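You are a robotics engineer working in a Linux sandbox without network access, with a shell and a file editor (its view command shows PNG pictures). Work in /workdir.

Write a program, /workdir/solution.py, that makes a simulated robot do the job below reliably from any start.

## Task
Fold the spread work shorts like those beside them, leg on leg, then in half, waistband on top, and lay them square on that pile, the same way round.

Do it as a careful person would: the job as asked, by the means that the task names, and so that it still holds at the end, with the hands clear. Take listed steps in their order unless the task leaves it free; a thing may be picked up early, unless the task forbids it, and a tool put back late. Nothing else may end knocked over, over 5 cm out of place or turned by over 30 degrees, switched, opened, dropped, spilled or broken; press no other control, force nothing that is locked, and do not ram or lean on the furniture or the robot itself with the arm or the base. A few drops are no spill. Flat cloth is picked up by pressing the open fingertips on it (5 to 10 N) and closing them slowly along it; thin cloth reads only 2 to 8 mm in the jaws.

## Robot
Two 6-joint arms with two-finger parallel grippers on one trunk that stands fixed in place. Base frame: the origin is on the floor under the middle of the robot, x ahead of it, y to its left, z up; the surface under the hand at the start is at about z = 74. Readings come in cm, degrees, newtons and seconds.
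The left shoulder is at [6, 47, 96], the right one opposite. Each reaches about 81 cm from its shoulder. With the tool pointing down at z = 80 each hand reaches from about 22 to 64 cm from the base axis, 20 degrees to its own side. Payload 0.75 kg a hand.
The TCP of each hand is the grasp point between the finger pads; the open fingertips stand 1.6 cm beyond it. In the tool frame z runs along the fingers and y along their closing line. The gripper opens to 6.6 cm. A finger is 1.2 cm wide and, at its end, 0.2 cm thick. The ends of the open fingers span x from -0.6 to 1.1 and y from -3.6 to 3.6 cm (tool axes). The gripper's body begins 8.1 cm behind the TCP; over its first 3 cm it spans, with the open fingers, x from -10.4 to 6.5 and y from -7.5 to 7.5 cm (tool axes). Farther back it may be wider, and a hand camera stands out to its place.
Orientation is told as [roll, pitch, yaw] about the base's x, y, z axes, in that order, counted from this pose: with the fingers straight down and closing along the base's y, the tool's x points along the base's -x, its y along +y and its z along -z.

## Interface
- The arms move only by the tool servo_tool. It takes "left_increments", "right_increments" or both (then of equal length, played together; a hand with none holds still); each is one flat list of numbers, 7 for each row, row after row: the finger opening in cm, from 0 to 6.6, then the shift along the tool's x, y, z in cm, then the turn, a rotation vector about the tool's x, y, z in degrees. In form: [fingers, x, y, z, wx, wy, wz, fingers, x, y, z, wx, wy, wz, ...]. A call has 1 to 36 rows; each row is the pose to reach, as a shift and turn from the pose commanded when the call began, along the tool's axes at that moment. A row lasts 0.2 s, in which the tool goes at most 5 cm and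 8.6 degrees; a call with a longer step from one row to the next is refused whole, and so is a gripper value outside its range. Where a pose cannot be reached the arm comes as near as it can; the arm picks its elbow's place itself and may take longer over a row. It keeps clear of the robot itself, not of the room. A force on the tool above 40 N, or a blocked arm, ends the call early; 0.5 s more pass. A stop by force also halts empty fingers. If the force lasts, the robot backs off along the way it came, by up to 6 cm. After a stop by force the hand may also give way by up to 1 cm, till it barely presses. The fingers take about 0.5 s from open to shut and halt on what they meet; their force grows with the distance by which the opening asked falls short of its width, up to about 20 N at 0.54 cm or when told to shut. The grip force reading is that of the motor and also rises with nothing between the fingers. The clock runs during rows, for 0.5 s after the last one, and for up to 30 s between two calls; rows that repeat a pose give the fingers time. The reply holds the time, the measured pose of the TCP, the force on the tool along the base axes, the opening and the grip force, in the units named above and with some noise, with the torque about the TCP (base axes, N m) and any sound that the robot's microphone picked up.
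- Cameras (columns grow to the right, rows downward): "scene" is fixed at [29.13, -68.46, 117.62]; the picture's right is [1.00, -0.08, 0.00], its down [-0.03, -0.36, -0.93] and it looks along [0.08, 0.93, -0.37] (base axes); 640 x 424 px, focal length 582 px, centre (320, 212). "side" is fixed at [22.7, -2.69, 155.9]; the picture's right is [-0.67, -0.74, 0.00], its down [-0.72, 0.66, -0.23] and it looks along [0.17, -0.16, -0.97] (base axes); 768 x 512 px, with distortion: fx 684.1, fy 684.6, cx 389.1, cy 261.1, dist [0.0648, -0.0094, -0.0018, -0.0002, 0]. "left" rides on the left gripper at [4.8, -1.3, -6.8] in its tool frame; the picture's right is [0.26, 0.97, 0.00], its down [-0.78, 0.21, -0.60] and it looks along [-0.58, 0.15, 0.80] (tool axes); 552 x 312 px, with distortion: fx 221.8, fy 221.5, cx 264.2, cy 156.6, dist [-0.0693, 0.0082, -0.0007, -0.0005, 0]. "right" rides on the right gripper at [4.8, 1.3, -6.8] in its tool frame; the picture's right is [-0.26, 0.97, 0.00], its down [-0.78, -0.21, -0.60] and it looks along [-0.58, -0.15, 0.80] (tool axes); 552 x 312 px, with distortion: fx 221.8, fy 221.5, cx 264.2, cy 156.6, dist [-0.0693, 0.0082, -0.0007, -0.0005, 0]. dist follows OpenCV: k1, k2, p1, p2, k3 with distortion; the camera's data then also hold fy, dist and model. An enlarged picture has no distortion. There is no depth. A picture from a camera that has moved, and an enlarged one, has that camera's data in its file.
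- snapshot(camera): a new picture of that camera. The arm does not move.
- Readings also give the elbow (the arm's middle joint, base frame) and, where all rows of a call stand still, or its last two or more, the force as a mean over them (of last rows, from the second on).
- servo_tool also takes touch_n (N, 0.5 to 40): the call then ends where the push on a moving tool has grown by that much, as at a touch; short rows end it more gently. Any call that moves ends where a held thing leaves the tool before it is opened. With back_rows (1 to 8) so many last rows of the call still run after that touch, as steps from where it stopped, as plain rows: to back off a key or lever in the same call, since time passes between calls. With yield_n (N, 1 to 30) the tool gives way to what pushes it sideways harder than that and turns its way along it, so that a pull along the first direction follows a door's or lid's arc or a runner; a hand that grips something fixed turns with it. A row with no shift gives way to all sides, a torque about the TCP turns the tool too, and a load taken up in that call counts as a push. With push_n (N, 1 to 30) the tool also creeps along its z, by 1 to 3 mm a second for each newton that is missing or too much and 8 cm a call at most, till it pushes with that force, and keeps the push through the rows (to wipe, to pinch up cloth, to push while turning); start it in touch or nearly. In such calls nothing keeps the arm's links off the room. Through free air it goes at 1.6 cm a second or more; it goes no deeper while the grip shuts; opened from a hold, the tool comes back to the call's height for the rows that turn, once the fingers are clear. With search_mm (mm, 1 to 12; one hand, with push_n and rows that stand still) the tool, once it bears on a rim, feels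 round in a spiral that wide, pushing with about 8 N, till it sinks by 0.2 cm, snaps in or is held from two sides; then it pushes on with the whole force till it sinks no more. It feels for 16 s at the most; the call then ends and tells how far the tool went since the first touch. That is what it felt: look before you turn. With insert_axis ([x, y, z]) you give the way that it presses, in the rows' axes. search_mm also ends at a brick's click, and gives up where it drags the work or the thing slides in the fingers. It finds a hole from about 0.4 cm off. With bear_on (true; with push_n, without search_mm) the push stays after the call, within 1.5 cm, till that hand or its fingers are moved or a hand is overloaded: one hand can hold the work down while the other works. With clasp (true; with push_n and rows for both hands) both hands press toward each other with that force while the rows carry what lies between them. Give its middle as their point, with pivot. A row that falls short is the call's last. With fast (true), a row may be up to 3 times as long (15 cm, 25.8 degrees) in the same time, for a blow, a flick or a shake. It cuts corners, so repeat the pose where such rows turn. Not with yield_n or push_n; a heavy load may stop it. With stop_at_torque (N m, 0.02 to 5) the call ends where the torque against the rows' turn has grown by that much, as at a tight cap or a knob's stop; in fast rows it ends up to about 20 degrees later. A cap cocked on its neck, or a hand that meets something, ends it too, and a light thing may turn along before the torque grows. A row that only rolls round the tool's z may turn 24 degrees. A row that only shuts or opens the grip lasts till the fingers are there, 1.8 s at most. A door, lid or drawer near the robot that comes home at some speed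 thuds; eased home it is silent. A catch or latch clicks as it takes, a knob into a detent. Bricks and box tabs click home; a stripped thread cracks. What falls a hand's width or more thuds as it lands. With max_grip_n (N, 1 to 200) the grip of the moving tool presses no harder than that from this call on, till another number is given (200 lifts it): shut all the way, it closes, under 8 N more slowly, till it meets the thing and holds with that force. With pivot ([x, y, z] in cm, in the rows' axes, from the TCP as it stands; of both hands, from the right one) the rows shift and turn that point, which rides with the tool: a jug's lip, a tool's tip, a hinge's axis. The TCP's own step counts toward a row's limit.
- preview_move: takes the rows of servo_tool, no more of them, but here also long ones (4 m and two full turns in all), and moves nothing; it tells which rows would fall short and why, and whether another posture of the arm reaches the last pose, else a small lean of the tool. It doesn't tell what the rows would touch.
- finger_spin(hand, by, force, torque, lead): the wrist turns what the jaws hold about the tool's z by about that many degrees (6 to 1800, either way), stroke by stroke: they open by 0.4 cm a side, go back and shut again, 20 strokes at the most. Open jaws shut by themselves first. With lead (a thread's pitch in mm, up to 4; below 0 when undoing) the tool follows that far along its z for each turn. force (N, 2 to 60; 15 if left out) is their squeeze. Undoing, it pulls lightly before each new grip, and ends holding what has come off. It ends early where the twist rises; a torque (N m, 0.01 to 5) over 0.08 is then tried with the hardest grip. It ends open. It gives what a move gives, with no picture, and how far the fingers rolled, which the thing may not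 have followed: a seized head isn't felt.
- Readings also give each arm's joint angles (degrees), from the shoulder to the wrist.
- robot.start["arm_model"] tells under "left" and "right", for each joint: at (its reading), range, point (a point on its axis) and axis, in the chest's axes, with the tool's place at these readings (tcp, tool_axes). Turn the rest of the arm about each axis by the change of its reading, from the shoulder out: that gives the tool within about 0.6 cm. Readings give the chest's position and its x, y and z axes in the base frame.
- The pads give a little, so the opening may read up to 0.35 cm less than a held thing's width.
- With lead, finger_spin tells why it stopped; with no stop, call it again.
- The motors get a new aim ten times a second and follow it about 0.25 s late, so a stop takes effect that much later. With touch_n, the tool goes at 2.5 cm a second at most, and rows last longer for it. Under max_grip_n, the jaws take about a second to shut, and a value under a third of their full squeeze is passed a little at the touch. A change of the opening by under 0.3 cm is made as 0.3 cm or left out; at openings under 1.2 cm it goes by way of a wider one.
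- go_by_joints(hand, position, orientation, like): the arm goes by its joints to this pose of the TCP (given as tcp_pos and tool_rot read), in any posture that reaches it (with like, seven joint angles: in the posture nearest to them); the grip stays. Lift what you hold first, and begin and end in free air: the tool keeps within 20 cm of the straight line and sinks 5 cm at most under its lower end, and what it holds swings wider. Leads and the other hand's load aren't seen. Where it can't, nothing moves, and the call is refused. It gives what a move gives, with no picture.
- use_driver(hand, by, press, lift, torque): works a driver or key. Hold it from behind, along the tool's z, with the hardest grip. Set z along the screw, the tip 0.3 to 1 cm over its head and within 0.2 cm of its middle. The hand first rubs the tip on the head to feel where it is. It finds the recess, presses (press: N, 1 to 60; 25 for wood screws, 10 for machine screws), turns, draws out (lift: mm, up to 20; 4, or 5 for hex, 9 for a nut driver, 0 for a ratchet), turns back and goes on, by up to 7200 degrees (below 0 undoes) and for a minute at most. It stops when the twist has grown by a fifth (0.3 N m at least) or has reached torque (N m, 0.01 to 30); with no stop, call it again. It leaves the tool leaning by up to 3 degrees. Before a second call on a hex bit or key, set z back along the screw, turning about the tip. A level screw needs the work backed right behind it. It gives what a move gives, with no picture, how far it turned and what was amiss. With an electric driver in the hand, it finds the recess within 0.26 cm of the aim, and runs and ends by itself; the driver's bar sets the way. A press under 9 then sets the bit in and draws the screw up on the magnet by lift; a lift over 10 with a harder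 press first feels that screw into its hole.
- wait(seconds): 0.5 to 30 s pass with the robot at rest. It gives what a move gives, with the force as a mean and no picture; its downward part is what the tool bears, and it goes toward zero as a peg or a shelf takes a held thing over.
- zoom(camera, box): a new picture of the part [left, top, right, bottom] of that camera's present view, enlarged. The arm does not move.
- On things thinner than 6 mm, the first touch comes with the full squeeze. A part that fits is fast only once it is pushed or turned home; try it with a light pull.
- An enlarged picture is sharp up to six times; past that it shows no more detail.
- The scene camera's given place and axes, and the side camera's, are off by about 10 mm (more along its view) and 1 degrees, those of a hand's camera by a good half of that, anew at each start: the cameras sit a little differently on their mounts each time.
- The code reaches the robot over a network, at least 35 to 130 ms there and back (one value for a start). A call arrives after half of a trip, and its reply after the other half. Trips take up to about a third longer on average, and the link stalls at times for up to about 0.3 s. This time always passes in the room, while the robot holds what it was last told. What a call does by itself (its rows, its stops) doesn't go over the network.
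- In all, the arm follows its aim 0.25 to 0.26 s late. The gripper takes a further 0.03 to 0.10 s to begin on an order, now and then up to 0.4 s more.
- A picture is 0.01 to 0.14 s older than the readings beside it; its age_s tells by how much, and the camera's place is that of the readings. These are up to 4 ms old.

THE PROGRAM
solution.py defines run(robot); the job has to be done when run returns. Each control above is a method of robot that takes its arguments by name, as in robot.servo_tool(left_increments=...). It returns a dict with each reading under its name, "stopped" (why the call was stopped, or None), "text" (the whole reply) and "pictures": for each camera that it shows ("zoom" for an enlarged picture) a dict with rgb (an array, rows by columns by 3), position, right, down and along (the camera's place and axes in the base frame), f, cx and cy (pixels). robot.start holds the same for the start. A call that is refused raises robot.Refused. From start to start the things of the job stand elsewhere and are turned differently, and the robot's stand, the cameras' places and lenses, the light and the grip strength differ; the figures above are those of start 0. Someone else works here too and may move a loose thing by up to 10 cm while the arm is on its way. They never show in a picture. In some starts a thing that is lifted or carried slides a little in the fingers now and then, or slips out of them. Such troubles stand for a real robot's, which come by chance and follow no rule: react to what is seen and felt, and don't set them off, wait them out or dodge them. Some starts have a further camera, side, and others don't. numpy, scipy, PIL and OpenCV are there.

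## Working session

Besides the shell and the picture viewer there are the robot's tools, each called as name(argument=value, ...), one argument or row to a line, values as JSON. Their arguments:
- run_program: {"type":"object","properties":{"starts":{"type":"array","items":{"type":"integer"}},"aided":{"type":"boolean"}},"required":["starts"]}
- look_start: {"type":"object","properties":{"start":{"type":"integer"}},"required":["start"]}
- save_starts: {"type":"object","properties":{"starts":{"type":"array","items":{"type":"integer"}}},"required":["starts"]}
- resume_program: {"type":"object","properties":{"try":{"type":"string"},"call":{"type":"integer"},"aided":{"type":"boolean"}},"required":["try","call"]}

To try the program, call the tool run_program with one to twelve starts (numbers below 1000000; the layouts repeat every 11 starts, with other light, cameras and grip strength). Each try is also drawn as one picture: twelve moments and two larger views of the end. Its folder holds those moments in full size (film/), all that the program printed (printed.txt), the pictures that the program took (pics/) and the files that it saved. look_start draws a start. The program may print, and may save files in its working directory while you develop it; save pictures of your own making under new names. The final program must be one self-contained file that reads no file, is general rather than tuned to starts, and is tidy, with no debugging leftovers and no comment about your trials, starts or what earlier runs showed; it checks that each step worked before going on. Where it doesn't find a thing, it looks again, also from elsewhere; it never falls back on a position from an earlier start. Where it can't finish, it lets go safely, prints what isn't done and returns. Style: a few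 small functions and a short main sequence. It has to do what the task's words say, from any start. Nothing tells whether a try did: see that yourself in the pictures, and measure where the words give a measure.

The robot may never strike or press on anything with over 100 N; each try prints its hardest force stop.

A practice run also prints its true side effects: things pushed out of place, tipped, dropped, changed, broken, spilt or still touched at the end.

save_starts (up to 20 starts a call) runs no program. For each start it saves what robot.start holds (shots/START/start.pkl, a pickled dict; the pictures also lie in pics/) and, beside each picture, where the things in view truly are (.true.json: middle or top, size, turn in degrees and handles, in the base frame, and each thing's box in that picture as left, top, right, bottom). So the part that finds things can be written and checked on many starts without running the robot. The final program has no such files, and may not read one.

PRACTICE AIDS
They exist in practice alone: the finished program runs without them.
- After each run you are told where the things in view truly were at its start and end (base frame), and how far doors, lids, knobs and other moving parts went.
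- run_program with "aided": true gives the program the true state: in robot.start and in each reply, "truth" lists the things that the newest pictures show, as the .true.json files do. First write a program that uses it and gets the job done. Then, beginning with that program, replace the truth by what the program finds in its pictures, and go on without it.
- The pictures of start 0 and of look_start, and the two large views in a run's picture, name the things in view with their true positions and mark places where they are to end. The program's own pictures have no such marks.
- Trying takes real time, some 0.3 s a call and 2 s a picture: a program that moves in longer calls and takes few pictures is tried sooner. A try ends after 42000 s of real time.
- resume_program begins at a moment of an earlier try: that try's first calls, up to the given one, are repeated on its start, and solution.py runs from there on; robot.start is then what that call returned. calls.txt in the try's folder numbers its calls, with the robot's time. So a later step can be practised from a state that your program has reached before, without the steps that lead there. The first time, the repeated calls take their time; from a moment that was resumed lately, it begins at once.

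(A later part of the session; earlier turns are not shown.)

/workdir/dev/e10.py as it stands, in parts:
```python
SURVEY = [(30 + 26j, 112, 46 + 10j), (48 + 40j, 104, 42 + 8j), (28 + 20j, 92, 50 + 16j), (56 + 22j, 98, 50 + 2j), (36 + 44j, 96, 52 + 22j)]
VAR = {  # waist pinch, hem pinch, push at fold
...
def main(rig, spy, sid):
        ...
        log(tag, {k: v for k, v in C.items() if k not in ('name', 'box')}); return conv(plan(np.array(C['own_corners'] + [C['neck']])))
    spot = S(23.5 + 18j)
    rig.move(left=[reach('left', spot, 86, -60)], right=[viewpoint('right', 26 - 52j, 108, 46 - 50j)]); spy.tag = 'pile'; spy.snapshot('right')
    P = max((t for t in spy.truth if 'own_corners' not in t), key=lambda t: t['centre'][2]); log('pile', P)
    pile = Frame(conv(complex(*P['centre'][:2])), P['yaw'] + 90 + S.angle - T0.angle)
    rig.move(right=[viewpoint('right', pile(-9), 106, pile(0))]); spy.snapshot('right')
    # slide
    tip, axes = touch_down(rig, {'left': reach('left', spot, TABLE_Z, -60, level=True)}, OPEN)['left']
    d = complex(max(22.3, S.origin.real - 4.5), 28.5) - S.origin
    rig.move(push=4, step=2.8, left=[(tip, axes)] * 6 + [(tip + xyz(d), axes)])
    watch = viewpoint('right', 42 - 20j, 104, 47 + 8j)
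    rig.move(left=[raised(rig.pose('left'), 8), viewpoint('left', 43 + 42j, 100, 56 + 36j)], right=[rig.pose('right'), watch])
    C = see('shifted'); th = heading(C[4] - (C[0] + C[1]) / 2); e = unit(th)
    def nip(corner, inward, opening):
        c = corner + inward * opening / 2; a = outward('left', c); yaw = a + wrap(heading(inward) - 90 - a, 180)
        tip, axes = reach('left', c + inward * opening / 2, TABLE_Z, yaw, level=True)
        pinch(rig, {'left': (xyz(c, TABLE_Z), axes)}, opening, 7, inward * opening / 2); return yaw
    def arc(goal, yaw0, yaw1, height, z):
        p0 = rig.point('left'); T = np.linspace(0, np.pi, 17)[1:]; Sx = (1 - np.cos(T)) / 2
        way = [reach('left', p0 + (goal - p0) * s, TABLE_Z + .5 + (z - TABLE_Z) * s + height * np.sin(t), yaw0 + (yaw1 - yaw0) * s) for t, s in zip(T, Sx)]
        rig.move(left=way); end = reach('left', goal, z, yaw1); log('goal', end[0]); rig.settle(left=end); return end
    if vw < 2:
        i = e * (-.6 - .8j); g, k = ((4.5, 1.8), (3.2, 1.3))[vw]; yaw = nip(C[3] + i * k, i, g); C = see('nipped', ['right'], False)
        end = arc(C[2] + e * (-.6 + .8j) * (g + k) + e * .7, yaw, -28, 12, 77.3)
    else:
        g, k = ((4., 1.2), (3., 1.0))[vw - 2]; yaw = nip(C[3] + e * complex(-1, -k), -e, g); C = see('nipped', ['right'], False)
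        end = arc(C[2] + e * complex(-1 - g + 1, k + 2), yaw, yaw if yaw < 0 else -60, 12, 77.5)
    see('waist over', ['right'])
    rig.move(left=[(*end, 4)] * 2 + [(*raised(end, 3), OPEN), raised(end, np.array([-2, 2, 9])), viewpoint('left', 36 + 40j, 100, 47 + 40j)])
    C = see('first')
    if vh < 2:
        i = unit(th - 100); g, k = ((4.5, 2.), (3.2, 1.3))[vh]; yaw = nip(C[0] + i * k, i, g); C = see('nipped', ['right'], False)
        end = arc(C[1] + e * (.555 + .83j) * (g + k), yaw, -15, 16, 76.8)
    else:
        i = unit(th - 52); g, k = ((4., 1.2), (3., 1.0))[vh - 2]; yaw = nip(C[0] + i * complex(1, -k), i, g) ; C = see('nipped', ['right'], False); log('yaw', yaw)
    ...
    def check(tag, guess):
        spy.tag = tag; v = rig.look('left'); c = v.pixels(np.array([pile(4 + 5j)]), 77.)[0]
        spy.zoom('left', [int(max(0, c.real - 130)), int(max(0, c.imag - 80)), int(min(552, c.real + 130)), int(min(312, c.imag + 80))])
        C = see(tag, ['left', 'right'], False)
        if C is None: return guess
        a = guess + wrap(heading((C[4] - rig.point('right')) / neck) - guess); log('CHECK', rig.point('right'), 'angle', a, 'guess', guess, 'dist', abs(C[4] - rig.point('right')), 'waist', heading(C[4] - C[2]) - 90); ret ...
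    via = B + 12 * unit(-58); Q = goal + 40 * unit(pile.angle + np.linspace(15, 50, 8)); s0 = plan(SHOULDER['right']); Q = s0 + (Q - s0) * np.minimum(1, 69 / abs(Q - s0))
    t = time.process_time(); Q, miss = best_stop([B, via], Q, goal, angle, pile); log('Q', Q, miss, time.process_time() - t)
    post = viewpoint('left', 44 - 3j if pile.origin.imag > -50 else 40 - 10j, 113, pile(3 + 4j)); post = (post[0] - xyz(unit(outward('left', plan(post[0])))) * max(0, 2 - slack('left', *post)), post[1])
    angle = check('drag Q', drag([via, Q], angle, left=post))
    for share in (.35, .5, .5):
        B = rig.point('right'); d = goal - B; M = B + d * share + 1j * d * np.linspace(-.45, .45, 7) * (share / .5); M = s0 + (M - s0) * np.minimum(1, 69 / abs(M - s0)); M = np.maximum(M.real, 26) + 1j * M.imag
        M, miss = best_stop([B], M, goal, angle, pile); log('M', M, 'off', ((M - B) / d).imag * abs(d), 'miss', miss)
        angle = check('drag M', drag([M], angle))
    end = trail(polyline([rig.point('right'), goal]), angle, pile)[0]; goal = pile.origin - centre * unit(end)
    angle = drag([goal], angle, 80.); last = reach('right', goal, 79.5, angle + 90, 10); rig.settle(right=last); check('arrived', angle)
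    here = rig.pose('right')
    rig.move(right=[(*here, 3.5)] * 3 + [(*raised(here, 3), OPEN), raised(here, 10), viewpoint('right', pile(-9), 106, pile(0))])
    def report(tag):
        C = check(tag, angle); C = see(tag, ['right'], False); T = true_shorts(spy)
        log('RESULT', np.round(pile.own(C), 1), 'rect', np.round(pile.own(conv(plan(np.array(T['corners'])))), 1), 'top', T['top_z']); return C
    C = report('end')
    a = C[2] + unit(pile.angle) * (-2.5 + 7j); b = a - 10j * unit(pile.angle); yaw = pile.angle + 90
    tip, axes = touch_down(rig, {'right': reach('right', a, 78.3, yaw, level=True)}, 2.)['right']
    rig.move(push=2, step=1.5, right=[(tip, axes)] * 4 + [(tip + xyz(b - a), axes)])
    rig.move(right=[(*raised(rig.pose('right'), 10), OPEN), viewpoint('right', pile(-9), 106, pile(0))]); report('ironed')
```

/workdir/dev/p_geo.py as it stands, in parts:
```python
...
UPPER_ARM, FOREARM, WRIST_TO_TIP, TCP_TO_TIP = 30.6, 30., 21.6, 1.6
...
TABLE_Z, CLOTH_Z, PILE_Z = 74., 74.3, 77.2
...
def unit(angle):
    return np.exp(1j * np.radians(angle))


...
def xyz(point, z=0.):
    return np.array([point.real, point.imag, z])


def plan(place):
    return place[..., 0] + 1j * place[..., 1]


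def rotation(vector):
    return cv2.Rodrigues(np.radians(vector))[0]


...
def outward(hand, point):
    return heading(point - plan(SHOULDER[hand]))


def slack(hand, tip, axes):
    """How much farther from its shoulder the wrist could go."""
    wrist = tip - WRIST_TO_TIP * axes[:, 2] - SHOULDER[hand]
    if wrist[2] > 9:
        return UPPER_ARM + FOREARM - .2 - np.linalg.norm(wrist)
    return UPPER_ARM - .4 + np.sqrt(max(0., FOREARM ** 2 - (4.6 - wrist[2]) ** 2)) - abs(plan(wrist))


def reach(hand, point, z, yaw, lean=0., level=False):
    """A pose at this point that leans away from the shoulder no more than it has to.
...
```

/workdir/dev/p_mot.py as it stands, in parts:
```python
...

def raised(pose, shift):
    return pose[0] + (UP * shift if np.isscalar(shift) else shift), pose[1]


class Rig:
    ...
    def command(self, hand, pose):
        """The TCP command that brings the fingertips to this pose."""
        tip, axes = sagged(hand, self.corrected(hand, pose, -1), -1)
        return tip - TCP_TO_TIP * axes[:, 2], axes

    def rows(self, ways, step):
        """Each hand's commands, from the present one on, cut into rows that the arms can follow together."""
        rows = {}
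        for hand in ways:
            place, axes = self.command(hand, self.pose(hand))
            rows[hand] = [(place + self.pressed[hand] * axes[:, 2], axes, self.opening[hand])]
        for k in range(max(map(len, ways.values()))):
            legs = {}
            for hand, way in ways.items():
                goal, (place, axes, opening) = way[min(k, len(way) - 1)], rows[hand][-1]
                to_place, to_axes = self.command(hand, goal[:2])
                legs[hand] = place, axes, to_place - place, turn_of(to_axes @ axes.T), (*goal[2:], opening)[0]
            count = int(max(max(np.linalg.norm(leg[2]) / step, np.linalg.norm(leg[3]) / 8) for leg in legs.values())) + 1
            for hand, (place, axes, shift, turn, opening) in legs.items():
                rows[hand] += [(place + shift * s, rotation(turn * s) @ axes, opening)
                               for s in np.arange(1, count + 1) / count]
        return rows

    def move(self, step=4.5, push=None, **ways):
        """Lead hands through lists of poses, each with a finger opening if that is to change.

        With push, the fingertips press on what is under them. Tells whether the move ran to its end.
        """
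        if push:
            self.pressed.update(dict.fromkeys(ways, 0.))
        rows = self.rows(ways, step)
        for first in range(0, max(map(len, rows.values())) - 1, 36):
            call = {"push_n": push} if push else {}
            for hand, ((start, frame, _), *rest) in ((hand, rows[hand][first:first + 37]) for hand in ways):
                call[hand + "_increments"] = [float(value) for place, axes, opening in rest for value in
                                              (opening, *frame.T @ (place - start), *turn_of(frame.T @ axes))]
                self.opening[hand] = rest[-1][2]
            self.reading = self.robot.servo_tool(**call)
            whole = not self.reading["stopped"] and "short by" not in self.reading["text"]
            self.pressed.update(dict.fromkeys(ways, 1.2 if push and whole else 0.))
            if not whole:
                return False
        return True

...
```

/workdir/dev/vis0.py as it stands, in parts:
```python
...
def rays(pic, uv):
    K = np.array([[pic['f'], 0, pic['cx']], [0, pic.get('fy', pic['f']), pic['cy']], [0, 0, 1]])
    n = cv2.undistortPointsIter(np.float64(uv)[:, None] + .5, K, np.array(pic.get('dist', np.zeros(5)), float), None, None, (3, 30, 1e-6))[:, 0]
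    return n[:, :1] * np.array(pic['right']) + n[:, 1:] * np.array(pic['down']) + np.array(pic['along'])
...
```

```bash
cd /workdir && python3 - <<'E'
s=open('dev/p_mot.py').read()
s=s.replace('''                rows[hand] += [(place + shift * s, rotation(turn * s) @ axes, opening)
''','''                rows[hand] += [(*within_reach(hand, place + shift * s, rotation(turn * s) @ axes), opening)
''')
s=s.replace('''def raised(pose, shift):''','''def within_reach(hand, place, axes):
    """The TCP command, drawn in toward the shoulder if the arm is too short for it."""
    short = .3 - slack(hand, place + TCP_TO_TIP * axes[:, 2], axes)
    return place - xyz(unit(outward(hand, plan(place)))) * max(0., 1.2 * short), axes


def raised(pose, shift):''')
s=s.replace("def move(self, step=4.5,","def move(self, step=4.3,")
s=s.replace("                to_place, to_axes = self.command(hand, goal[:2])","                to_place, to_axes = within_reach(hand, *self.command(hand, goal[:2]))")
open('dev/p_mot.py','w').write(s)
s=open('dev/e10.py').read()
s=s.replace("tip, axes = reach('left', c + inward * opening / 2, TABLE_Z, yaw, level=True)","tip, axes = max((reach('left', c + inward * k * opening / 2, TABLE_Z, yaw, level=True) for k in (0, 1)), key=lambda p: p[1][2, 2])")
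s=s.replace("yaw = nip(C[3] + e * complex(-1, -k), -e, g)","yaw = nip(C[3] + e * complex(-1.1, -k), -e * unit(22), g)")
s=s.replace("end = arc(C[2] + e * complex(-1 - g + 1, k + 2), yaw, yaw if yaw < 0 else -60, 12, 77.5)","end = arc(C[2] + e * complex(-g * .93 - .2, k + 2 + g * .37), yaw, -70, 12, 77.5)")
s=s.replace("max(22.3, S.origin.real - 4.5)","max(21.8, S.origin.real - 5.)")
s=s.replace("b = a - 10j * unit(pile.angle); yaw = pile.angle + 90","b = a - 10j * unit(pile.angle); yaw = pile.angle")
s=s.replace("(56 + 22j, 98, 50 + 2j)","(54 + 24j, 97, 50 + 2j)")
s=s.replace("; post = (post[0] - xyz(unit(outward('left', plan(post[0])))) * max(0, 2 - slack('left', *post)), post[1])","")
open('dev/e10.py','w').write(s)
E
python3 dev/build.py p_geo.py p_vis.py p_mot.py p_drag.py dbg.py e10.py && python3 dev/mock2.py 18 29 51 1 3 4 6 8 10 5 7 2 && cut -c1-150 /tmp/mock/log.txt | sed -n 15,42p
```

```text
18 t 101 calls 44 []
29 t 100 calls 44 []
51 t 101 calls 44 []
1 t 97 calls 44 []
3 t 97 calls 44 []
4 t 99 calls 44 []
6 t 96 calls 44 []
8 t 101 calls 44 []
10 t 98 calls 44 []
5 t 99 calls 44 []
7 t 99 calls 44 []
2 t 100 calls 44 []
  #26 t=24.1 (3.7) n=16 L [ 43.  42. 100.] rot=[  1  -5 -39] F=[ 0 -1  0] gap=6.6 n=16 R [ 42. -20. 104.] rot=[ -4 -17  95] F=[0 0 1] gap=6.6  ['']
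shifted {'own_corners': [[22.5, 59, 0], [22.5, -4.4, 0], [70.5, 7.6, 0], [70.5, 47, 0]], 'neck': [70.5, 27.3, 0], 'centre': [0, 0, 0], 'corners': [[22
  #30 t=26.8 (2.7) n=11 L [67.4 45.3 76.2] rot=[  0 -25 -68] F=[ 0 -1  0] gap=4.0  ['']
  #31 t=27.5 (0.7) n=1 L [67.4 45.3 75.4] rot=[  0 -25 -68] F=[ 0 -1  0] gap=4.0  ['']
  #32 t=30.8 (3.3) n=14 L [65.5 44.6 74.2] rot=[  0 -25 -68] F=[ 0 -1  0] gap=0.7 push ['']
nipped {'own_corners': [[22.5, 59, 0], [22.5, -4.4, 0], [70.5, 7.6, 0], [70.5, 47, 0]], 'neck': [70.5, 27.3, 0], 'centre': [0, 0, 0], 'corners': [[22.
  #34 t=34.9 (4.1) n=18 L [66.6 12.5 78. ] rot=[ 23 -25 -75] F=[ 0 -1  0] gap=0.7  ['']
goal [66.6 12.5 77.5]
  #35 t=35.6 (0.7) n=1 L [66.6 12.5 77.5] rot=[ 23 -25 -75] F=[ 0 -1  0] gap=0.7  ['']
waist over {'own_corners': [[22.5, 59, 0], [22.5, -4.4, 0], [70.5, 7.6, 0], [70.5, 47, 0]], 'neck': [70.5, 27.3, 0], 'centre': [0, 0, 0], 'corners': [
  #38 t=39.1 (3.5) n=15 L [ 36.  40. 100.] rot=[  0  -1 -14] F=[ 0 -1  0] gap=6.6  ['']
first {'own_corners': [[47, 50, 0], [22.5, -4.4, 0], [70.5, 7.6, 0], [70, 8, 0]], 'neck': [70.5, 26, 0], 'centre': [0, 0, 0], 'corners': [[47, 50, 0],
  #42 t=41.6 (2.5) n=10 L [47.7 47.  76.2] rot=[ 0  0 38] F=[ 0 -1  0] gap=4.0  ['']
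  #43 t=42.3 (0.7) n=1 L [47.7 47.  75.4] rot=[ 0  0 38] F=[ 0 -1  0] gap=4.0  ['']
  #44 t=45.6 (3.3) n=14 L [49.  45.5 74.2] rot=[ 0  0 38] F=[ 0 -1  0] gap=0.7 push ['']
nipped {'own_corners': [[47, 50, 0], [22.5, -4.4, 0], [70.5, 7.6, 0], [70, 8, 0]], 'neck': [70.5, 26, 0], 'centre': [0, 0, 0], 'corners': [[47, 50, 0]
yaw 38.3
  #46 t=50.9 (5.3) n=24 L [27.6 -0.9 78.3] rot=[ 0  0 78] F=[ 0 -1  0] gap=0.7  ['']
goal [27.6 -0.9 77.8]
  #47 t=51.6 (0.7) n=1 L [27.6 -0.9 77.8] rot=[ 0  0 78] F=[ 0 -1  0] gap=0.7  ['']
hem over {'own_corners': [[47, 50, 0], [22.5, -4.4, 0], [70.5, 7.6, 0], [70, 8, 0]], 'neck': [70.5, 26, 0], 'centre': [0, 0, 0], 'corners': [[47, 50, 
  #50 t=56.9 (5.3) n=24 L [ 36.  30. 102.] rot=[  2  -8 -66] F=[ 0 -1  0] gap=6.6  ['']
leg on leg {'own_corners': [[47, 50, 0], [22.5, -4.4, 0], [70.5, 7.6, 0], [70, 8, 0]], 'neck': [70.5, 26, 0], 'centre': [0, 0, 0], 'corners': [[47, 50
  #55 t=58.8 (1.9) n=7 L [42.5 23.6 88. ] rot=[  0 -25 -90] F=[ 0 -1  0] gap=6.6 n=7 R [42.6  1.6 88. ] rot=[  0 -13  90] F=[0 0 1] gap=6.6  ['']
  #56 t=60.3 (1.5) n=5 L [42.5 23.6 76.5] rot=[  0 -25 -90] F=[ 0 -1  0] gap=6.6 n=5 R [42.6  1.6 76.5] rot=[  0 -10  90] F=[0 0 1] gap=6.6  ['']
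  #57 t=61.0 (0.7) n=1 L [42.5 23.6 75.7] rot=[  0 -25 -90] F=[ 0 -1  0] gap=6.6 n=1 R [42.6  1.6 75.7] rot=[  0 -10  90] F=[0 0 1] gap=6.6  ['']
  #58 t=64.3 (3.3) n=14 L [42.5 23.5 74.2] rot=[  0 -25 -90] F=[ 0 -1  0] gap=0.7 n=14 R [42.6  1.6 74.2] rot=[  0 -10  90] F=[0 0 1] gap=0.7 push [''
fold nipped {'own_corners': [[47, 50, 0], [22.5, -4.4, 0], [70.5, 7.6, 0], [70, 8, 0]], 'neck': [70.5, 26, 0], 'centre': [0, 0, 0], 'corners': [[47, 5
```

run_program(
  starts=[7,18,29,51,1,2,3,4,6,8,10,5],
  aided=true,
)

```text
start 7: the program ran to its end; ended at 114 s after 115 calls; force stops 0; side effects: none; picture: runs/015_start7/film.png
truly, at the start (base frame, cm): blue work shorts middle [46.3, 7.0, 74.3], its own corners (two of the hem, then the upper outer ends) [[22.5, 38.7, 74.7], [22.5, -24.7, 74.6], [70.5, -12.8, 74.7], [70.4, 26.5, 75.1]], the middle of its top edge [70.5, 7.0, 74.2], 100% lying open
truly, at the end (base frame, cm): blue work shorts middle [50.0, -45.1, 78.3], its own corners (two of the hem, then the upper outer ends) [[52.5, -56.3, 77.3], [49.7, -62.4, 77.3], [59.8, -57.9, 75.8], [58.2, -58.5, 79.5]], the middle of its top edge [68.5, -42.6, 78.6], 30% lying open; folded blue shorts middle [49.8, -46.0, 76.4], turned -110.0 degrees; folded blue shorts middle [49.0, -44.2, 74.8], turned -112.0 degrees

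start 18: the program ran to its end; ended at 120 s after 115 calls; force stops 0; side effects: none; picture: runs/015_start18/film.png
truly, at the start (base frame, cm): blue work shorts middle [46.3, 7.0, 74.3], its own corners (two of the hem, then the upper outer ends) [[22.5, 38.7, 74.7], [22.5, -24.7, 74.6], [70.4, -12.9, 74.7], [70.4, 26.4, 75.1]], the middle of its top edge [70.5, 7.0, 74.2], 100% lying open
truly, at the end (base frame, cm): blue work shorts middle [49.5, -44.6, 78.1], its own corners (two of the hem, then the upper outer ends) [[48.4, -57.5, 77.3], [49.1, -62.0, 77.3], [59.8, -58.0, 76.4], [60.5, -57.0, 79.4]], the middle of its top edge [69.2, -41.2, 77.3], 31% lying open; folded blue shorts middle [49.7, -45.9, 76.4], turned -109.0 degrees; folded blue shorts middle [49.0, -44.3, 74.8], turned -112.0 degrees

start 29: the program ran to its end; ended at 111 s after 114 calls; force stops 0; side effects: none; picture: runs/015_start29/film.png
truly, at the start (base frame, cm): blue work shorts middle [46.3, 7.0, 74.3], its own corners (two of the hem, then the upper outer ends) [[22.5, 38.7, 74.7], [22.5, -24.7, 74.6], [70.5, -12.8, 74.7], [70.4, 26.5, 75.1]], the middle of its top edge [70.5, 7.0, 74.2], 100% lying open
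truly, at the end (base frame, cm): blue work shorts middle [50.1, -47.4, 76.9], its own corners (two of the hem, then the upper outer ends) [[44.6, -60.1, 74.1], [49.0, -64.3, 74.2], [62.1, -56.6, 74.2], [57.6, -59.7, 76.1]], the middle of its top edge [67.8, -43.8, 76.0], 29% lying open; folded blue shorts middle [38.6, -42.1, 76.4], turned -125.0 degrees; folded blue shorts middle [39.9, -40.0, 74.8], turned -127.0 degrees

start 51: the program ran to its end; ended at 118 s after 114 calls; force stops 0; side effects: none; picture: runs/015_start51/film.png
truly, at the start (base frame, cm): blue work shorts middle [46.3, 7.0, 74.3], its own corners (two of the hem, then the upper outer ends) [[22.5, 38.7, 74.7], [22.5, -24.7, 74.6], [70.4, -12.9, 74.7], [70.4, 26.4, 75.1]], the middle of its top edge [70.5, 7.0, 74.2], 100% lying open; folded blue shorts middle [49.7, -45.9, 76.4], turned -109.0 degrees; folded blue shorts middle [49.0, -44.3, 74.8], turned -112.0 degrees
truly, at the end (base frame, cm): blue work shorts middle [50.1, -43.3, 77.8], its own corners (two of the hem, then the upper outer ends) [[45.4, -60.8, 76.8], [47.6, -61.0, 76.5], [60.9, -54.2, 74.1], [59.4, -55.1, 76.8]], the middle of its top edge [69.1, -38.7, 75.4], 31% lying open; folded blue shorts middle [44.9, -44.7, 76.4], turned -115.0 degrees; folded blue shorts middle [46.3, -43.6, 74.8], turned -113.0 degrees

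start 1: the program crashed; ended at 17 s after 20 calls; force stops 0; side effects: none; picture: runs/015_start1/film.png
truly, at the start (base frame, cm): blue work shorts middle [51.3, 12.0, 74.3], its own corners (two of the hem, then the upper outer ends) [[27.5, 43.7, 74.7], [27.5, -19.7, 74.6], [75.4, -7.9, 74.7], [75.4, 31.4, 75.1]], the middle of its top edge [75.5, 12.0, 74.2], 100% lying open
truly, at the end (base frame, cm): blue work shorts middle [51.3, 12.0, 74.3], its own corners (two of the hem, then the upper outer ends) [[27.5, 43.7, 74.7], [27.5, -19.7, 74.6], [75.4, -7.9, 74.7], [75.4, 31.4, 75.1]], the middle of its top edge [75.5, 12.0, 74.2], 100% lying open
Traceback (most recent call last):
  File "solution.py", line 510, in run
    try: main(rig, spy, sid)
         ~~~~^^^^^^^^^^^^^^^
  File "solution.py", line 528, in main
    P = max((t for t in spy.truth if 'own_corners' not in t), key=lambda t: t['centre'][2]); log('pile', P)
ValueError: max() iterable argument is empty

start 2: the program ran to its end; ended at 124 s after 115 calls; force stops 0; side effects: none; picture: runs/015_start2/film.png
truly, at the start (base frame, cm): blue work shorts middle [46.3, 12.0, 74.3], its own corners (two of the hem, then the upper outer ends) [[22.5, 43.7, 74.7], [22.5, -19.7, 74.6], [70.4, -7.9, 74.7], [70.4, 31.4, 75.1]], the middle of its top edge [70.5, 12.0, 74.2], 100% lying open
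truly, at the end (base frame, cm): blue work shorts middle [48.9, -42.5, 77.9], its own corners (two of the hem, then the upper outer ends) [[49.3, -57.8, 77.0], [50.8, -59.0, 77.8], [59.2, -53.7, 74.1], [57.3, -56.0, 75.8]], the middle of its top edge [67.4, -39.7, 75.8], 29% lying open; folded blue shorts middle [46.5, -42.1, 76.4], turned -103.0 degrees; folded blue shorts middle [46.3, -40.9, 74.8], turned -105.0 degrees

start 3: the program ran to its end; ended at 120 s after 114 calls; force stops 0; side effects: none; picture: runs/015_start3/film.png
truly, at the start (base frame, cm): blue work shorts middle [42.6, 2.1, 74.3], its own corners (two of the hem, then the upper outer ends) [[19.0, 33.9, 74.6], [18.6, -29.5, 74.6], [66.6, -17.9, 74.7], [66.8, 21.4, 75.1]], the middle of its top edge [66.8, 1.9, 74.2], 100% lying open
truly, at the end (base frame, cm): blue work shorts middle [40.2, -57.3, 78.2], its own corners (two of the hem, then the upper outer ends) [[49.9, -70.5, 77.3], [50.7, -69.9, 78.7], [56.9, -59.0, 77.3], [54.8, -64.4, 78.3]], the middle of its top edge [54.1, -45.7, 79.2], 31% lying open; folded blue shorts middle [41.8, -58.3, 76.4], turned -78.0 degrees; folded blue shorts middle [40.1, -58.1, 74.8], turned -80.0 degrees

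start 4: the program ran to its end; ended at 119 s after 115 calls; force stops 0; side effects: none; picture: runs/015_start4/film.png
truly, at the start (base frame, cm): blue work shorts middle [51.3, 12.0, 74.3], its own corners (two of the hem, then the upper outer ends) [[27.5, 43.7, 74.7], [27.5, -19.7, 74.6], [75.5, -7.8, 74.7], [75.4, 31.5, 75.1]], the middle of its top edge [75.5, 12.0, 74.2], 100% lying open
truly, at the end (base frame, cm): blue work shorts middle [52.5, -39.6, 78.4], its own corners (two of the hem, then the upper outer ends) [[64.6, -39.0, 77.3], [56.5, -58.6, 77.3], [65.9, -47.8, 77.2], [65.3, -48.7, 79.2]], the middle of its top edge [67.6, -29.7, 78.5], 30% lying open; folded blue shorts middle [52.0, -43.3, 76.4], turned -89.0 degrees; folded blue shorts middle [50.0, -43.6, 74.8], turned -92.0 degrees

start 6: the program ran to its end; ended at 109 s after 114 calls; force stops 0; side effects: none; picture: runs/015_start6/film.png
truly, at the start (base frame, cm): blue work shorts middle [43.1, 7.4, 74.3], its own corners (two of the hem, then the upper outer ends) [[19.8, 39.4, 74.7], [18.9, -24.0, 74.6], [67.0, -12.8, 74.7], [67.5, 26.5, 75.1]], the middle of its top edge [67.3, 7.0, 74.2], 100% lying open
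truly, at the end (base frame, cm): blue work shorts middle [40.0, -51.6, 78.1], its own corners (two of the hem, then the upper outer ends) [[47.0, -66.3, 78.3], [47.9, -67.2, 78.7], [56.2, -54.7, 77.1], [53.2, -58.5, 79.6]], the middle of its top edge [54.1, -39.1, 79.4], 31% lying open; folded blue shorts middle [40.7, -53.6, 76.4], turned -85.0 degrees; folded blue shorts middle [39.1, -53.3, 74.8], turned -88.0 degrees

start 8: the program ran to its end; ended at 123 s after 114 calls; force stops 0; side effects: none; picture: runs/015_start8/film.png
truly, at the start (base frame, cm): blue work shorts middle [46.3, -8.0, 74.3], its own corners (two of the hem, then the upper outer ends) [[22.5, 23.7, 74.7], [22.5, -39.7, 74.6], [70.4, -27.9, 74.7], [70.4, 11.4, 75.1]], the middle of its top edge [70.5, -8.0, 74.2], 100% lying open; folded blue shorts middle [43.8, -64.2, 76.4], turned -89.0 degrees; folded blue shorts middle [41.8, -64.4, 74.8], turned -92.0 degrees
truly, at the end (base frame, cm): blue work shorts middle [42.6, -61.9, 78.2], its own corners (two of the hem, then the upper outer ends) [[47.1, -73.5, 77.3], [49.2, -79.8, 77.2], [58.4, -68.5, 77.1], [56.3, -67.9, 79.0]], the middle of its top edge [58.5, -49.4, 78.3], 32% lying open; folded blue shorts middle [43.4, -64.5, 76.4], turned -89.0 degrees; folded blue shorts middle [41.8, -64.4, 74.8], turned -92.0 degrees

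start 10: the program ran to its end; ended at 112 s after 113 calls; force stops 0; side effects: none; picture: runs/015_start10/film.png
truly, at the start (base frame, cm): blue work shorts middle [46.3, 7.0, 74.3], its own corners (two of the hem, then the upper outer ends) [[22.5, 38.7, 74.7], [22.5, -24.7, 74.6], [70.5, -12.8, 74.7], [70.4, 26.5, 75.1]], the middle of its top edge [70.5, 7.0, 74.2], 100% lying open
truly, at the end (base frame, cm): blue work shorts middle [41.6, -39.1, 78.4], its own corners (two of the hem, then the upper outer ends) [[53.5, -34.7, 77.5], [43.9, -60.9, 77.3], [54.1, -51.2, 77.4], [54.9, -35.0, 82.7]], the middle of its top edge [56.6, -31.4, 77.2], 33% lying open; folded blue shorts middle [40.6, -44.5, 76.4], turned -100.0 degrees; folded blue shorts middle [39.3, -43.2, 74.8], turned -101.0 degrees

start 5: the program ran to its end; ended at 131 s after 115 calls; force stops 0; side effects: none; picture: runs/015_start5/film.png
truly, at the start (base frame, cm): blue work shorts middle [46.3, 7.0, 74.3], its own corners (two of the hem, then the upper outer ends) [[22.5, 38.7, 74.7], [22.5, -24.7, 74.6], [70.5, -12.8, 74.7], [70.4, 26.5, 75.1]], the middle of its top edge [70.5, 7.0, 74.2], 100% lying open
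truly, at the end (base frame, cm): blue work shorts middle [67.4, -39.5, 76.1], its own corners (two of the hem, then the upper outer ends) [[67.9, -51.7, 78.2], [61.9, -23.4, 74.1], [71.8, -15.8, 75.9], [83.8, -50.2, 76.4]], the middle of its top edge [77.7, -31.8, 74.4], 44% lying open; folded blue shorts middle [53.7, -49.0, 76.4], turned -109.0 degrees; folded blue shorts middle [53.0, -47.3, 74.8], turned -108.0 degrees
```

```bash
cd /workdir; for s in 7 18 29 51 2 3 4 6 8 10 5; do echo "== $s"; grep -E "^variants|^calib|^packet|^Q |^M |CHECK|RESULT|stopped|short" runs/015_start$s/log.txt | cut -c1-210 | sed 's/np.complex128//g;s/np.float64//g' | grep -v ^calib; done
```

```text
== 7
variants 0 0 10
pile {'name': 'folded blue shorts', 'centre': [49.8, -45.9, 76.4], 'size': [31.7, 27.8, 1.6], 'yaw': -109.0, 'tilt': 0, 'foot_top_z': [75.6, 77.2]}
packet -1.7 neck (22.8+25.2j) corners [12.6-3.6j 14.5-6.1j 22.8+5.4j 22.7+9.3j]
Q (74.9-49.9j) 0.0 0.0
CHECK (75-49.4j) angle 65.6 guess 71.1 dist 34.1 waist 68.1
M (61.6-47.9j) off -2.3 miss -0.2
CHECK (61.7-49j) angle 33.0 guess 33.6 dist 30.8 waist 44.9
M (49.3-49.3j) off -1.0 miss -0.1
CHECK (49.2-48.5j) angle -10.1 guess -1.2 dist 34.0 waist -7.1
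M (42-45.3j) off -4.8 miss -0.0
CHECK (41.9-45.7j) angle -27.8 guess -29.1 dist 34.5 waist -25.6
CHECK (36.9-51.7j) angle -19.9 guess -18.4 dist 36.1 waist -17.0
CHECK (42.6-43.4j) angle -29.4 guess -18.4 dist 27.4 waist -16.7
RESULT [ 5.9 -9.j   5.3-15.5j 14.3 -3.7j 12.7 -0.7j 13.6+16.1j] rect [  5.3-15.5j  13.8+16.3j -11.7+15.9j -11.3-13.j ] top 82.0
CHECK (42.4-44.3j) angle -43.4 guess -18.4 dist 27.0 waist -29.3
RESULT [ 5.9 -9.j   5.3-15.6j 13.4 -8.1j 12.  -9.2j 16.6 +9.2j] rect [  5.3-15.6j  16.7 +9.6j  -9.5+14.5j -13.8-11.5j] top 82.1
== 18
variants 2 2 10
pile {'name': 'folded blue shorts', 'centre': [49.7, -45.9, 76.4], 'size': [31.7, 27.8, 1.6], 'yaw': -109.0, 'tilt': 0, 'foot_top_z': [75.6, 77.2]}
packet 2.7 neck (26.2+24.9j) corners [11.4 -2.1j 16.1 -5.5j 26.2 +5.1j 25.9+10.1j]
Q (75-46.9j) 0.0 0.0
CHECK (75.3-46.6j) angle 69.7 guess 73.1 dist 35.6 waist 70.6
M (61.2-47j) off -1.1 miss -0.2
CHECK (60.9-47j) angle 36.6 guess 35.3 dist 31.8 waist 47.5
M (48.2-49.6j) off 0.6 miss 0.1
CHECK (48-49.4j) angle -2.5 guess 2.7 dist 35.3 waist -1.6
M (41.3-47.3j) off -2.9 miss -0.0
CHECK (41.4-47.8j) angle -18.7 guess -19.7 dist 35.8 waist -19.1
CHECK (35.2-51.1j) angle -20.0 guess -19.5 dist 37.4 waist -20.9
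CHECK (42.6-43.3j) angle -28.6 guess -19.5 dist 27.9 waist -20.9
RESULT [ 2.5-11.4j  4.7-15.4j 14.2 -4.9j 14.  -0.2j 14.9+15.j ] rect [  4.7-15.4j  14.8+16.3j -12.7+16.4j -12. -13.4j] top 80.1
CHECK (42.2-44.5j) angle -35.9 guess -19.5 dist 28.1 waist -28.8
RESULT [ 2.5-11.4j  4.7-15.4j 13.5 -8.2j 13.8 -7.j  16.9+10.8j] rect [  4.7-15.4j  16.9+10.8j -10. +15.9j -14.2-12.j ] top 81.5
== 29
variants 1 1 7
pile {'name': 'folded blue shorts', 'centre': [49.8, -45.9, 76.4], 'size': [31.7, 27.8, 1.6], 'yaw': -109.0, 'tilt': 0, 'foot_top_z': [75.6, 77.2]}
packet -5.9 neck (22.1+24.4j) corners [ 9.6-3.5j 15.4-4.4j 22.1+7.8j 21.9+6.4j]
Q (74.9-50j) 0.1 0.0
CHECK (75.3-50j) angle 57.5 guess 70.0 dist 32.4 waist 67.1
M (61.9-45.3j) off -5.4 miss 0.1
CHECK (62-46.6j) angle 27.7 guess 25.4 dist 28.4 waist 52.4
M (49.8-48.8j) off -0.6 miss 0.0
CHECK (49.6-47.8j) angle -2.5 guess -3.8 dist 29.6 waist 18.2
M (45-53.5j) off 3.8 miss 0.7
CHECK (45-53.2j) angle -10.6 guess -1.5 dist 32.7 waist -0.5
CHECK (37.2-50.6j) angle -34.7 guess -28.7 dist 32.6 waist -22.9
CHECK (43-42.9j) angle -48.4 guess -28.7 dist 26.1 waist -23.3
RESULT [-0.3-15.1j  5.2-17.7j 15.1 -6.1j 11.7 -9.5j 16.3 +7.8j] rect [  5.2-17.7j  16.5 +9.8j  -9.5+12.j  -14.1-12.6j] top 80.6
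CHECK (42.6-42.9j) angle -48.5 guess -28.7 dist 26.5 waist -23.3
RESULT [-0.3-15.1j  5.2-17.7j 15.1 -6.1j 11.9-10.5j 16.3 +7.8j] rect [  5.2-17.7j  16.5 +9.7j  -9.5+12.j  -14.1-12.6j] top 80.6
== 51
variants 2 2 14
pile {'name': 'folded blue shorts', 'centre': [49.7, -45.9, 76.4], 'size': [31.7, 27.8, 1.6], 'yaw': -109.0, 'tilt': 0, 'foot_top_z': [75.6, 77.2]}
packet 6.6 neck (26.3+23.9j) corners [10. -7.8j 15.2-6.2j 26.3+6.j  23.8+5.2j]
Q (75-48j) -0.0 0.0
CHECK (75.1-47.7j) angle 72.1 guess 73.0 dist 35.0 waist 73.6
M (61.5-48j) off -0.4 miss -0.1
CHECK (61.6-48.6j) angle 42.0 guess 39.1 dist 32.3 waist 51.8
M (48.9-49.6j) off 0.6 miss 0.1
CHECK (48.7-49.1j) angle 4.3 guess 7.0 dist 34.1 waist 8.5
M (42.4-48.7j) off -0.6 miss 0.0
CHECK (42.4-48.9j) angle -13.6 guess -10.5 dist 35.3 waist -14.5
CHECK (36-48.6j) angle -25.1 guess -23.3 dist 35.9 waist -27.0
CHECK (42.6-43.3j) angle -31.2 guess -23.3 dist 28.2 waist -26.8
RESULT [ 0.8-15.5j  2.9-15.j  13.5 -4.1j 12.1 -5.j  16. +13.3j] rect [  2.9-15.j   15.7+14.j   -9.9+17.2j -14.8-10.5j] top 81.1
CHECK (42.4-43.1j) angle -32.1 guess -23.3 dist 28.2 waist -27.4
RESULT [ 0.8-15.5j  2.9-15.j  13.3 -4.2j 12.2 -5.5j 16. +13.1j] rect [  2.9-15.j   15.8+13.8j  -9.9+17.2j -14.8-10.5j] top 81.0
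== 2
variants 2 2 7
pile {'name': 'folded blue shorts', 'centre': [49.2, -42.6, 76.4], 'size': [31.7, 27.8, 1.6], 'yaw': -105.0, 'tilt': 0, 'foot_top_z': [75.6, 77.2]}
packet -0.2 neck (24.4+25.7j) corners [10. -3.4j 15.2-5.2j 24.4+6.5j 24. +7.6j]
Q (74.2-41.4j) 0.1 0.0
CHECK (74.7-40.9j) angle 71.7 guess 76.0 dist 35.0 waist 73.9
M (60.5-42.4j) off -1.7 miss 0.2
CHECK (60.4-42.7j) angle 37.1 guess 36.8 dist 32.3 waist 48.7
M (47.8-46.4j) off 0.1 miss -0.0
CHECK (47.5-46j) angle -1.0 guess 3.2 dist 35.3 waist 1.0
M (40.7-46.1j) off -1.9 miss -0.0
CHECK (40.8-46.3j) angle -15.0 guess -14.7 dist 35.5 waist -14.5
CHECK (34.9-49.7j) angle -18.4 guess -16.5 dist 36.4 waist -16.8
CHECK (41.1-40.8j) angle -28.8 guess -16.5 dist 27.2 waist -16.8
RESULT [ 3.8-15.1j  5.5-15.9j 14.  -3.9j 13.3 -4.1j 14.6+14.3j] rect [  5.5-15.9j  14.5+14.4j -12.1+15.3j -12.7-12.8j] top 80.5
CHECK (40.6-40.4j) angle -44.8 guess -16.5 dist 26.8 waist -30.3
RESULT [ 4. -14.7j  5.8-15.4j 12.5 -8.1j 11.3-10.8j 16.8 +7.5j] rect [  5.8-15.4j  16.7 +8.4j  -9.3+14.8j -15. -11.3j] top 80.9
== 3
variants 0 1 14
pile {'name': 'folded blue shorts', 'centre': [41.8, -58.3, 76.4], 'size': [31.7, 27.8, 1.6], 'yaw': -78.0, 'tilt': 0, 'foot_top_z': [75.6, 77.2]}
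packet 2.3 neck (25.2+20.9j) corners [10.4-2.9j 16.1-4.1j 25.2+6.j  22.5+3.1j]
Q (57.5-38.5j) -0.1 0.0
CHECK (57.2-38.8j) angle 61.5 guess 62.7 dist 31.5 waist 65.1
M (48.6-49.6j) off 0.1 miss -0.2
CHECK (48.8-49.5j) angle 30.9 guess 34.7 dist 32.4 waist 34.4
M (39.8-58.8j) off -1.1 miss 0.0
CHECK (39.7-58.6j) angle 10.1 guess 15.0 dist 32.5 waist 11.0
M (33.5-62.4j) off -3.1 miss -0.0
CHECK (33.4-62.4j) angle 0.5 guess 2.3 dist 32.7 waist 2.3
CHECK (32-69.3j) angle 7.1 guess 9.4 dist 32.9 waist 11.6
CHECK (33.6-61.2j) angle -2.7 guess 9.4 dist 26.3 waist 11.6
RESULT [ 5.4-13.6j  6.3-13.2j 14.6 -3.8j 11.4 -7.1j 14.6+10.5j] rect [-13.6-12.7j   6.3-13.2j  15. +12.8j -12.1+15.2j] top 81.2
CHECK (34.2-60.6j) angle -4.5 guess 9.4 dist 25.2 waist 11.4
RESULT [ 5.4-13.6j  6.3-13.2j 14.6 -3.8j 11.4 -8.7j 14.7 +9.8j] rect [-14.1-12.6j  11.4 -8.7j  15. +12.4j -12.1+15.1j] top 81.3
== 4
variants 2 2 10
pile {'name': 'folded blue shorts', 'centre': [52.0, -43.3, 76.4], 'size': [31.7, 27.8, 1.6], 'yaw': -89.0, 'tilt': 0, 'foot_top_z': [75.6, 77.2]}
packet -0.6 neck (23.9+24.1j) corners [ 9.9+2.6j 13.3-7.j  23.9+4.1j 24.7+8.7j]
Q (73.6-33.1j) 0.1 0.0
CHECK (73.6-32.3j) angle 75.7 guess 83.5 dist 34.5 waist 76.3
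M (61.7-38.1j) off -1.3 miss -0.1
CHECK (61.6-38.1j) angle 38.0 guess 42.1 dist 33.7 waist 45.0
M (51.1-44.6j) off -0.8 miss 0.1
CHECK (51-44.5j) angle 6.6 guess 11.9 dist 35.1 waist 6.3
M (43.8-45.4j) off -3.9 miss -0.0
CHECK (43.7-45.4j) angle -8.5 guess -7.8 dist 34.7 waist -7.7
CHECK (41.3-52.2j) angle -2.1 guess 1.0 dist 36.1 waist -2.7
CHECK (44.2-43.9j) angle -10.4 guess 1.0 dist 28.7 waist -2.9
RESULT [12.7 +4.j   4.2-15.4j 13.9 -4.8j 14.  -1.3j 15.6+15.j ] rect [  4.2-15.4j  15.5+15.7j -11.4+15.1j -12.3-11.3j] top 81.6
CHECK (43.9-44.2j) angle -13.4 guess 1.0 dist 28.5 waist -4.6
RESULT [12.7 +4.1j  4.2-15.4j 13.8 -4.7j 13.2 -5.6j 15.8+13.3j] rect [  4.2-15.4j  15.8+13.3j  -9.4+16.5j -12.4-11.3j] top 81.6
== 6
variants 1 0 10
pile {'name': 'folded blue shorts', 'centre': [41.3, -52.9, 76.4], 'size': [31.7, 27.8, 1.6], 'yaw': -86.0, 'tilt': 0, 'foot_top_z': [75.6, 77.2]}
packet 1.4 neck (24.3+23.5j) corners [10.2-3.j  15.2-5.4j 24.3+6.j  22.2+4.5j]
Q (61.5-35.6j) -0.2 0.0
CHECK (61-35.7j) angle 69.5 guess 70.1 dist 32.5 waist 71.8
M (50.9-45.2j) off 0.1 miss 0.1
CHECK (51.2-45.1j) angle 33.3 guess 37.7 dist 33.4 waist 38.5
M (40.8-53j) off -1.1 miss -0.0
CHECK (40.8-53j) angle 9.1 guess 11.3 dist 33.7 waist 10.4
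M (35.1-56.6j) off -1.7 miss 0.0
CHECK (34.9-56.5j) angle 1.0 guess 1.9 dist 33.8 waist 3.1
CHECK (31.9-62.5j) angle 3.3 guess 4.9 dist 34.3 waist 8.7
CHECK (33.5-53.6j) angle -7.1 guess 4.9 dist 27.1 waist 8.7
RESULT [ 4.8-13.8j  5.6-14.7j 14.7 -2.8j 11.4 -5.2j 13.7+13.6j] rect [-13.5-12.2j   5.6-14.7j  14. +14.8j -13.1+14.7j] top 81.2
CHECK (34.4-53.2j) angle -7.8 guess 4.9 dist 25.8 waist 8.7
RESULT [ 4.8-13.8j  5.6-14.7j 14.7 -2.8j 11.5 -6.4j 13.7+12.9j] rect [-13.6-12.3j   5.6-14.7j  13.9+14.5j -13.1+14.7j] top 81.0
== 8
variants 3 3 10
pile {'name': 'folded blue shorts', 'centre': [43.8, -64.2, 76.4], 'size': [31.7, 27.8, 1.6], 'yaw': -89.0, 'tilt': 0, 'foot_top_z': [75.6, 77.2]}
packet 5.4 neck (25.6+24.5j) corners [ 8. +0.6j 13.5-6.7j 25.6+4.6j 23.5+7.7j]
Q (63.6-49.8j) 0.1 0.0
CHECK (63-50j) angle 63.8 guess 67.9 dist 34.9 waist 66.6
M (52.1-58.4j) off -0.1 miss 0.1
CHECK (52.6-58.4j) angle 28.9 guess 32.1 dist 35.3 waist 32.2
M (41.6-65.5j) off -1.1 miss -0.2
CHECK (41.5-65.3j) angle 4.1 guess 7.0 dist 35.4 waist 3.7
M (35.5-68.4j) off -1.8 miss 0.0
CHECK (35.6-68.3j) angle -2.5 guess -2.9 dist 35.5 waist -0.9
CHECK (31.8-74.2j) angle -1.1 guess 1.3 dist 36.7 waist 0.8
CHECK (35-65.8j) angle -9.0 guess 1.3 dist 28.9 waist 0.8
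RESULT [ 3.1 -9.4j  5.1-15.7j 14.9 -4.7j 12.5 -1.8j 15. +15.1j] rect [-11.6-12.8j   5.1-15.7j  14.8+15.5j -13.1+15.7j] top 80.7
CHECK (35.1-65.2j) angle -10.8 guess 1.3 dist 28.2 waist -0.3
RESULT [ 3.1 -9.4j  5.1-15.7j 14.5 -4.6j 12.4 -3.9j 15. +14.5j] rect [  5.1-15.7j  15. +14.5j -13. +15.6j -12.8-11.7j] top 80.9
== 10
variants 3 3 14
pile {'name': 'folded blue shorts', 'centre': [40.9, -44.2, 76.4], 'size': [31.7, 27.8, 1.6], 'yaw': -99.0, 'tilt': 0, 'foot_top_z': [75.6, 77.2]}
  #34 t=35.7 (2.2) n=18 L [65.3 42.2 79.2] rot=[  3   0 -68] F=[4 1 1] gap=0.0  ['stopped in row 6 (left hand): the held thing left the tool; the commanded pose is now the measured one']
  #42 t=44.4 (2.8) n=10 L [22.9 56.2 78.7] rot=[ 0  0 39] F=[ 3 -1  4] gap=3.0  ["left hand out of reach, approached as far as the arm can: row 9 (row 9: the arm would meet the robot's body; short by 0.8 cm and
packet -3.7 neck (22.7+25.8j) corners [ 8.7 +9.1j 14.6 -4.6j 22.7 +6.j  21.7+21.7j]
Q (65.1-35.8j) -0.1 0.0
CHECK (64.9-35.3j) angle 63.4 guess 72.1 dist 34.8 waist 66.8
M (51.8-40.5j) off -1.1 miss 0.2
CHECK (52-40.7j) angle 28.4 guess 28.6 dist 34.1 waist 35.1
M (40.5-46.9j) off -0.1 miss -0.1
CHECK (40.5-46.7j) angle 0.4 guess 2.8 dist 34.7 waist 3.3
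M (33.9-48.5j) off -1.7 miss 0.0
CHECK (33.9-48.4j) angle -10.4 guess -10.0 dist 34.7 waist -7.9
CHECK (29.1-53.3j) angle -10.2 guess -8.9 dist 35.8 waist -6.8
CHECK (32.8-43.3j) angle -21.9 guess -8.9 dist 27.2 waist -6.8
RESULT [11. +11.4j  5.6-16.j  14.1 -4.8j 12.4+11.3j 13.5+15.1j] rect [  5.6-16.j   13.1+18.8j -13.2+15.7j -11.8-13.9j] top 83.2
CHECK (32.7-43j) angle -22.6 guess -8.9 dist 27.1 waist -6.8
RESULT [11. +11.4j  5.6-16.j  14.1 -4.8j 12.4+11.3j 13.5+15.1j] rect [  5.6-16.j   13.1+18.8j -13.2+15.7j -11.8-13.9j] top 83.2
== 5
variants 1 2 7
pile {'name': 'folded blue shorts', 'centre': [54.0, -48.7, 76.4], 'size': [31.7, 27.8, 1.6], 'yaw': -105.0, 'tilt': 0, 'foot_top_z': [75.6, 77.2]}
packet -142.6 neck (-35.8-4.9j) corners [ -8.5 +4.4j -23.9 -8.3j -35.8-12.1j -24.2+10.j ]
Q (75-47.6j) -242.5 0.0
CHECK (75.4-47.1j) angle -84.4 guess -255.0 dist 31.6 waist -130.8
M (74.5-47.3j) off -0.0 miss -63.5
CHECK (74.1-48j) angle -87.1 guess -82.4 dist 32.3 waist -130.8
M (73.4-47.9j) off 0.0 miss -70.0
CHECK (73.4-48.1j) angle -88.3 guess -86.2 dist 32.2 waist -130.8
M (73-47.9j) off 0.0 miss -72.3
CHECK (72.7-48j) angle -89.6 guess -87.9 dist 32.0 waist -130.8
CHECK (59.6-67j) angle -124.2 guess -37.1 dist 38.8 waist -160.9
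CHECK (44.3-47.3j) angle -162.9 guess -37.1 dist 36.1 waist -160.0
RESULT [14.2 +0.7j  1.1+26.5j  8.7+36.4j 29.2 +6.3j 18.5+22.5j] rect [ 11. -14.2j  30.2 +6.8j   8.7+36.4j -11.1+17.6j] top 81.1
CHECK (43.8-46.9j) angle -163.8 guess -37.1 dist 36.4 waist -160.0
RESULT [14.2 +0.7j  1.1+26.5j  8.7+36.4j 29.2 +6.3j 18.5+22.5j] rect [ 11. -14.2j  30.2 +6.8j   8.7+36.4j -11.1+17.6j] top 81.1
```

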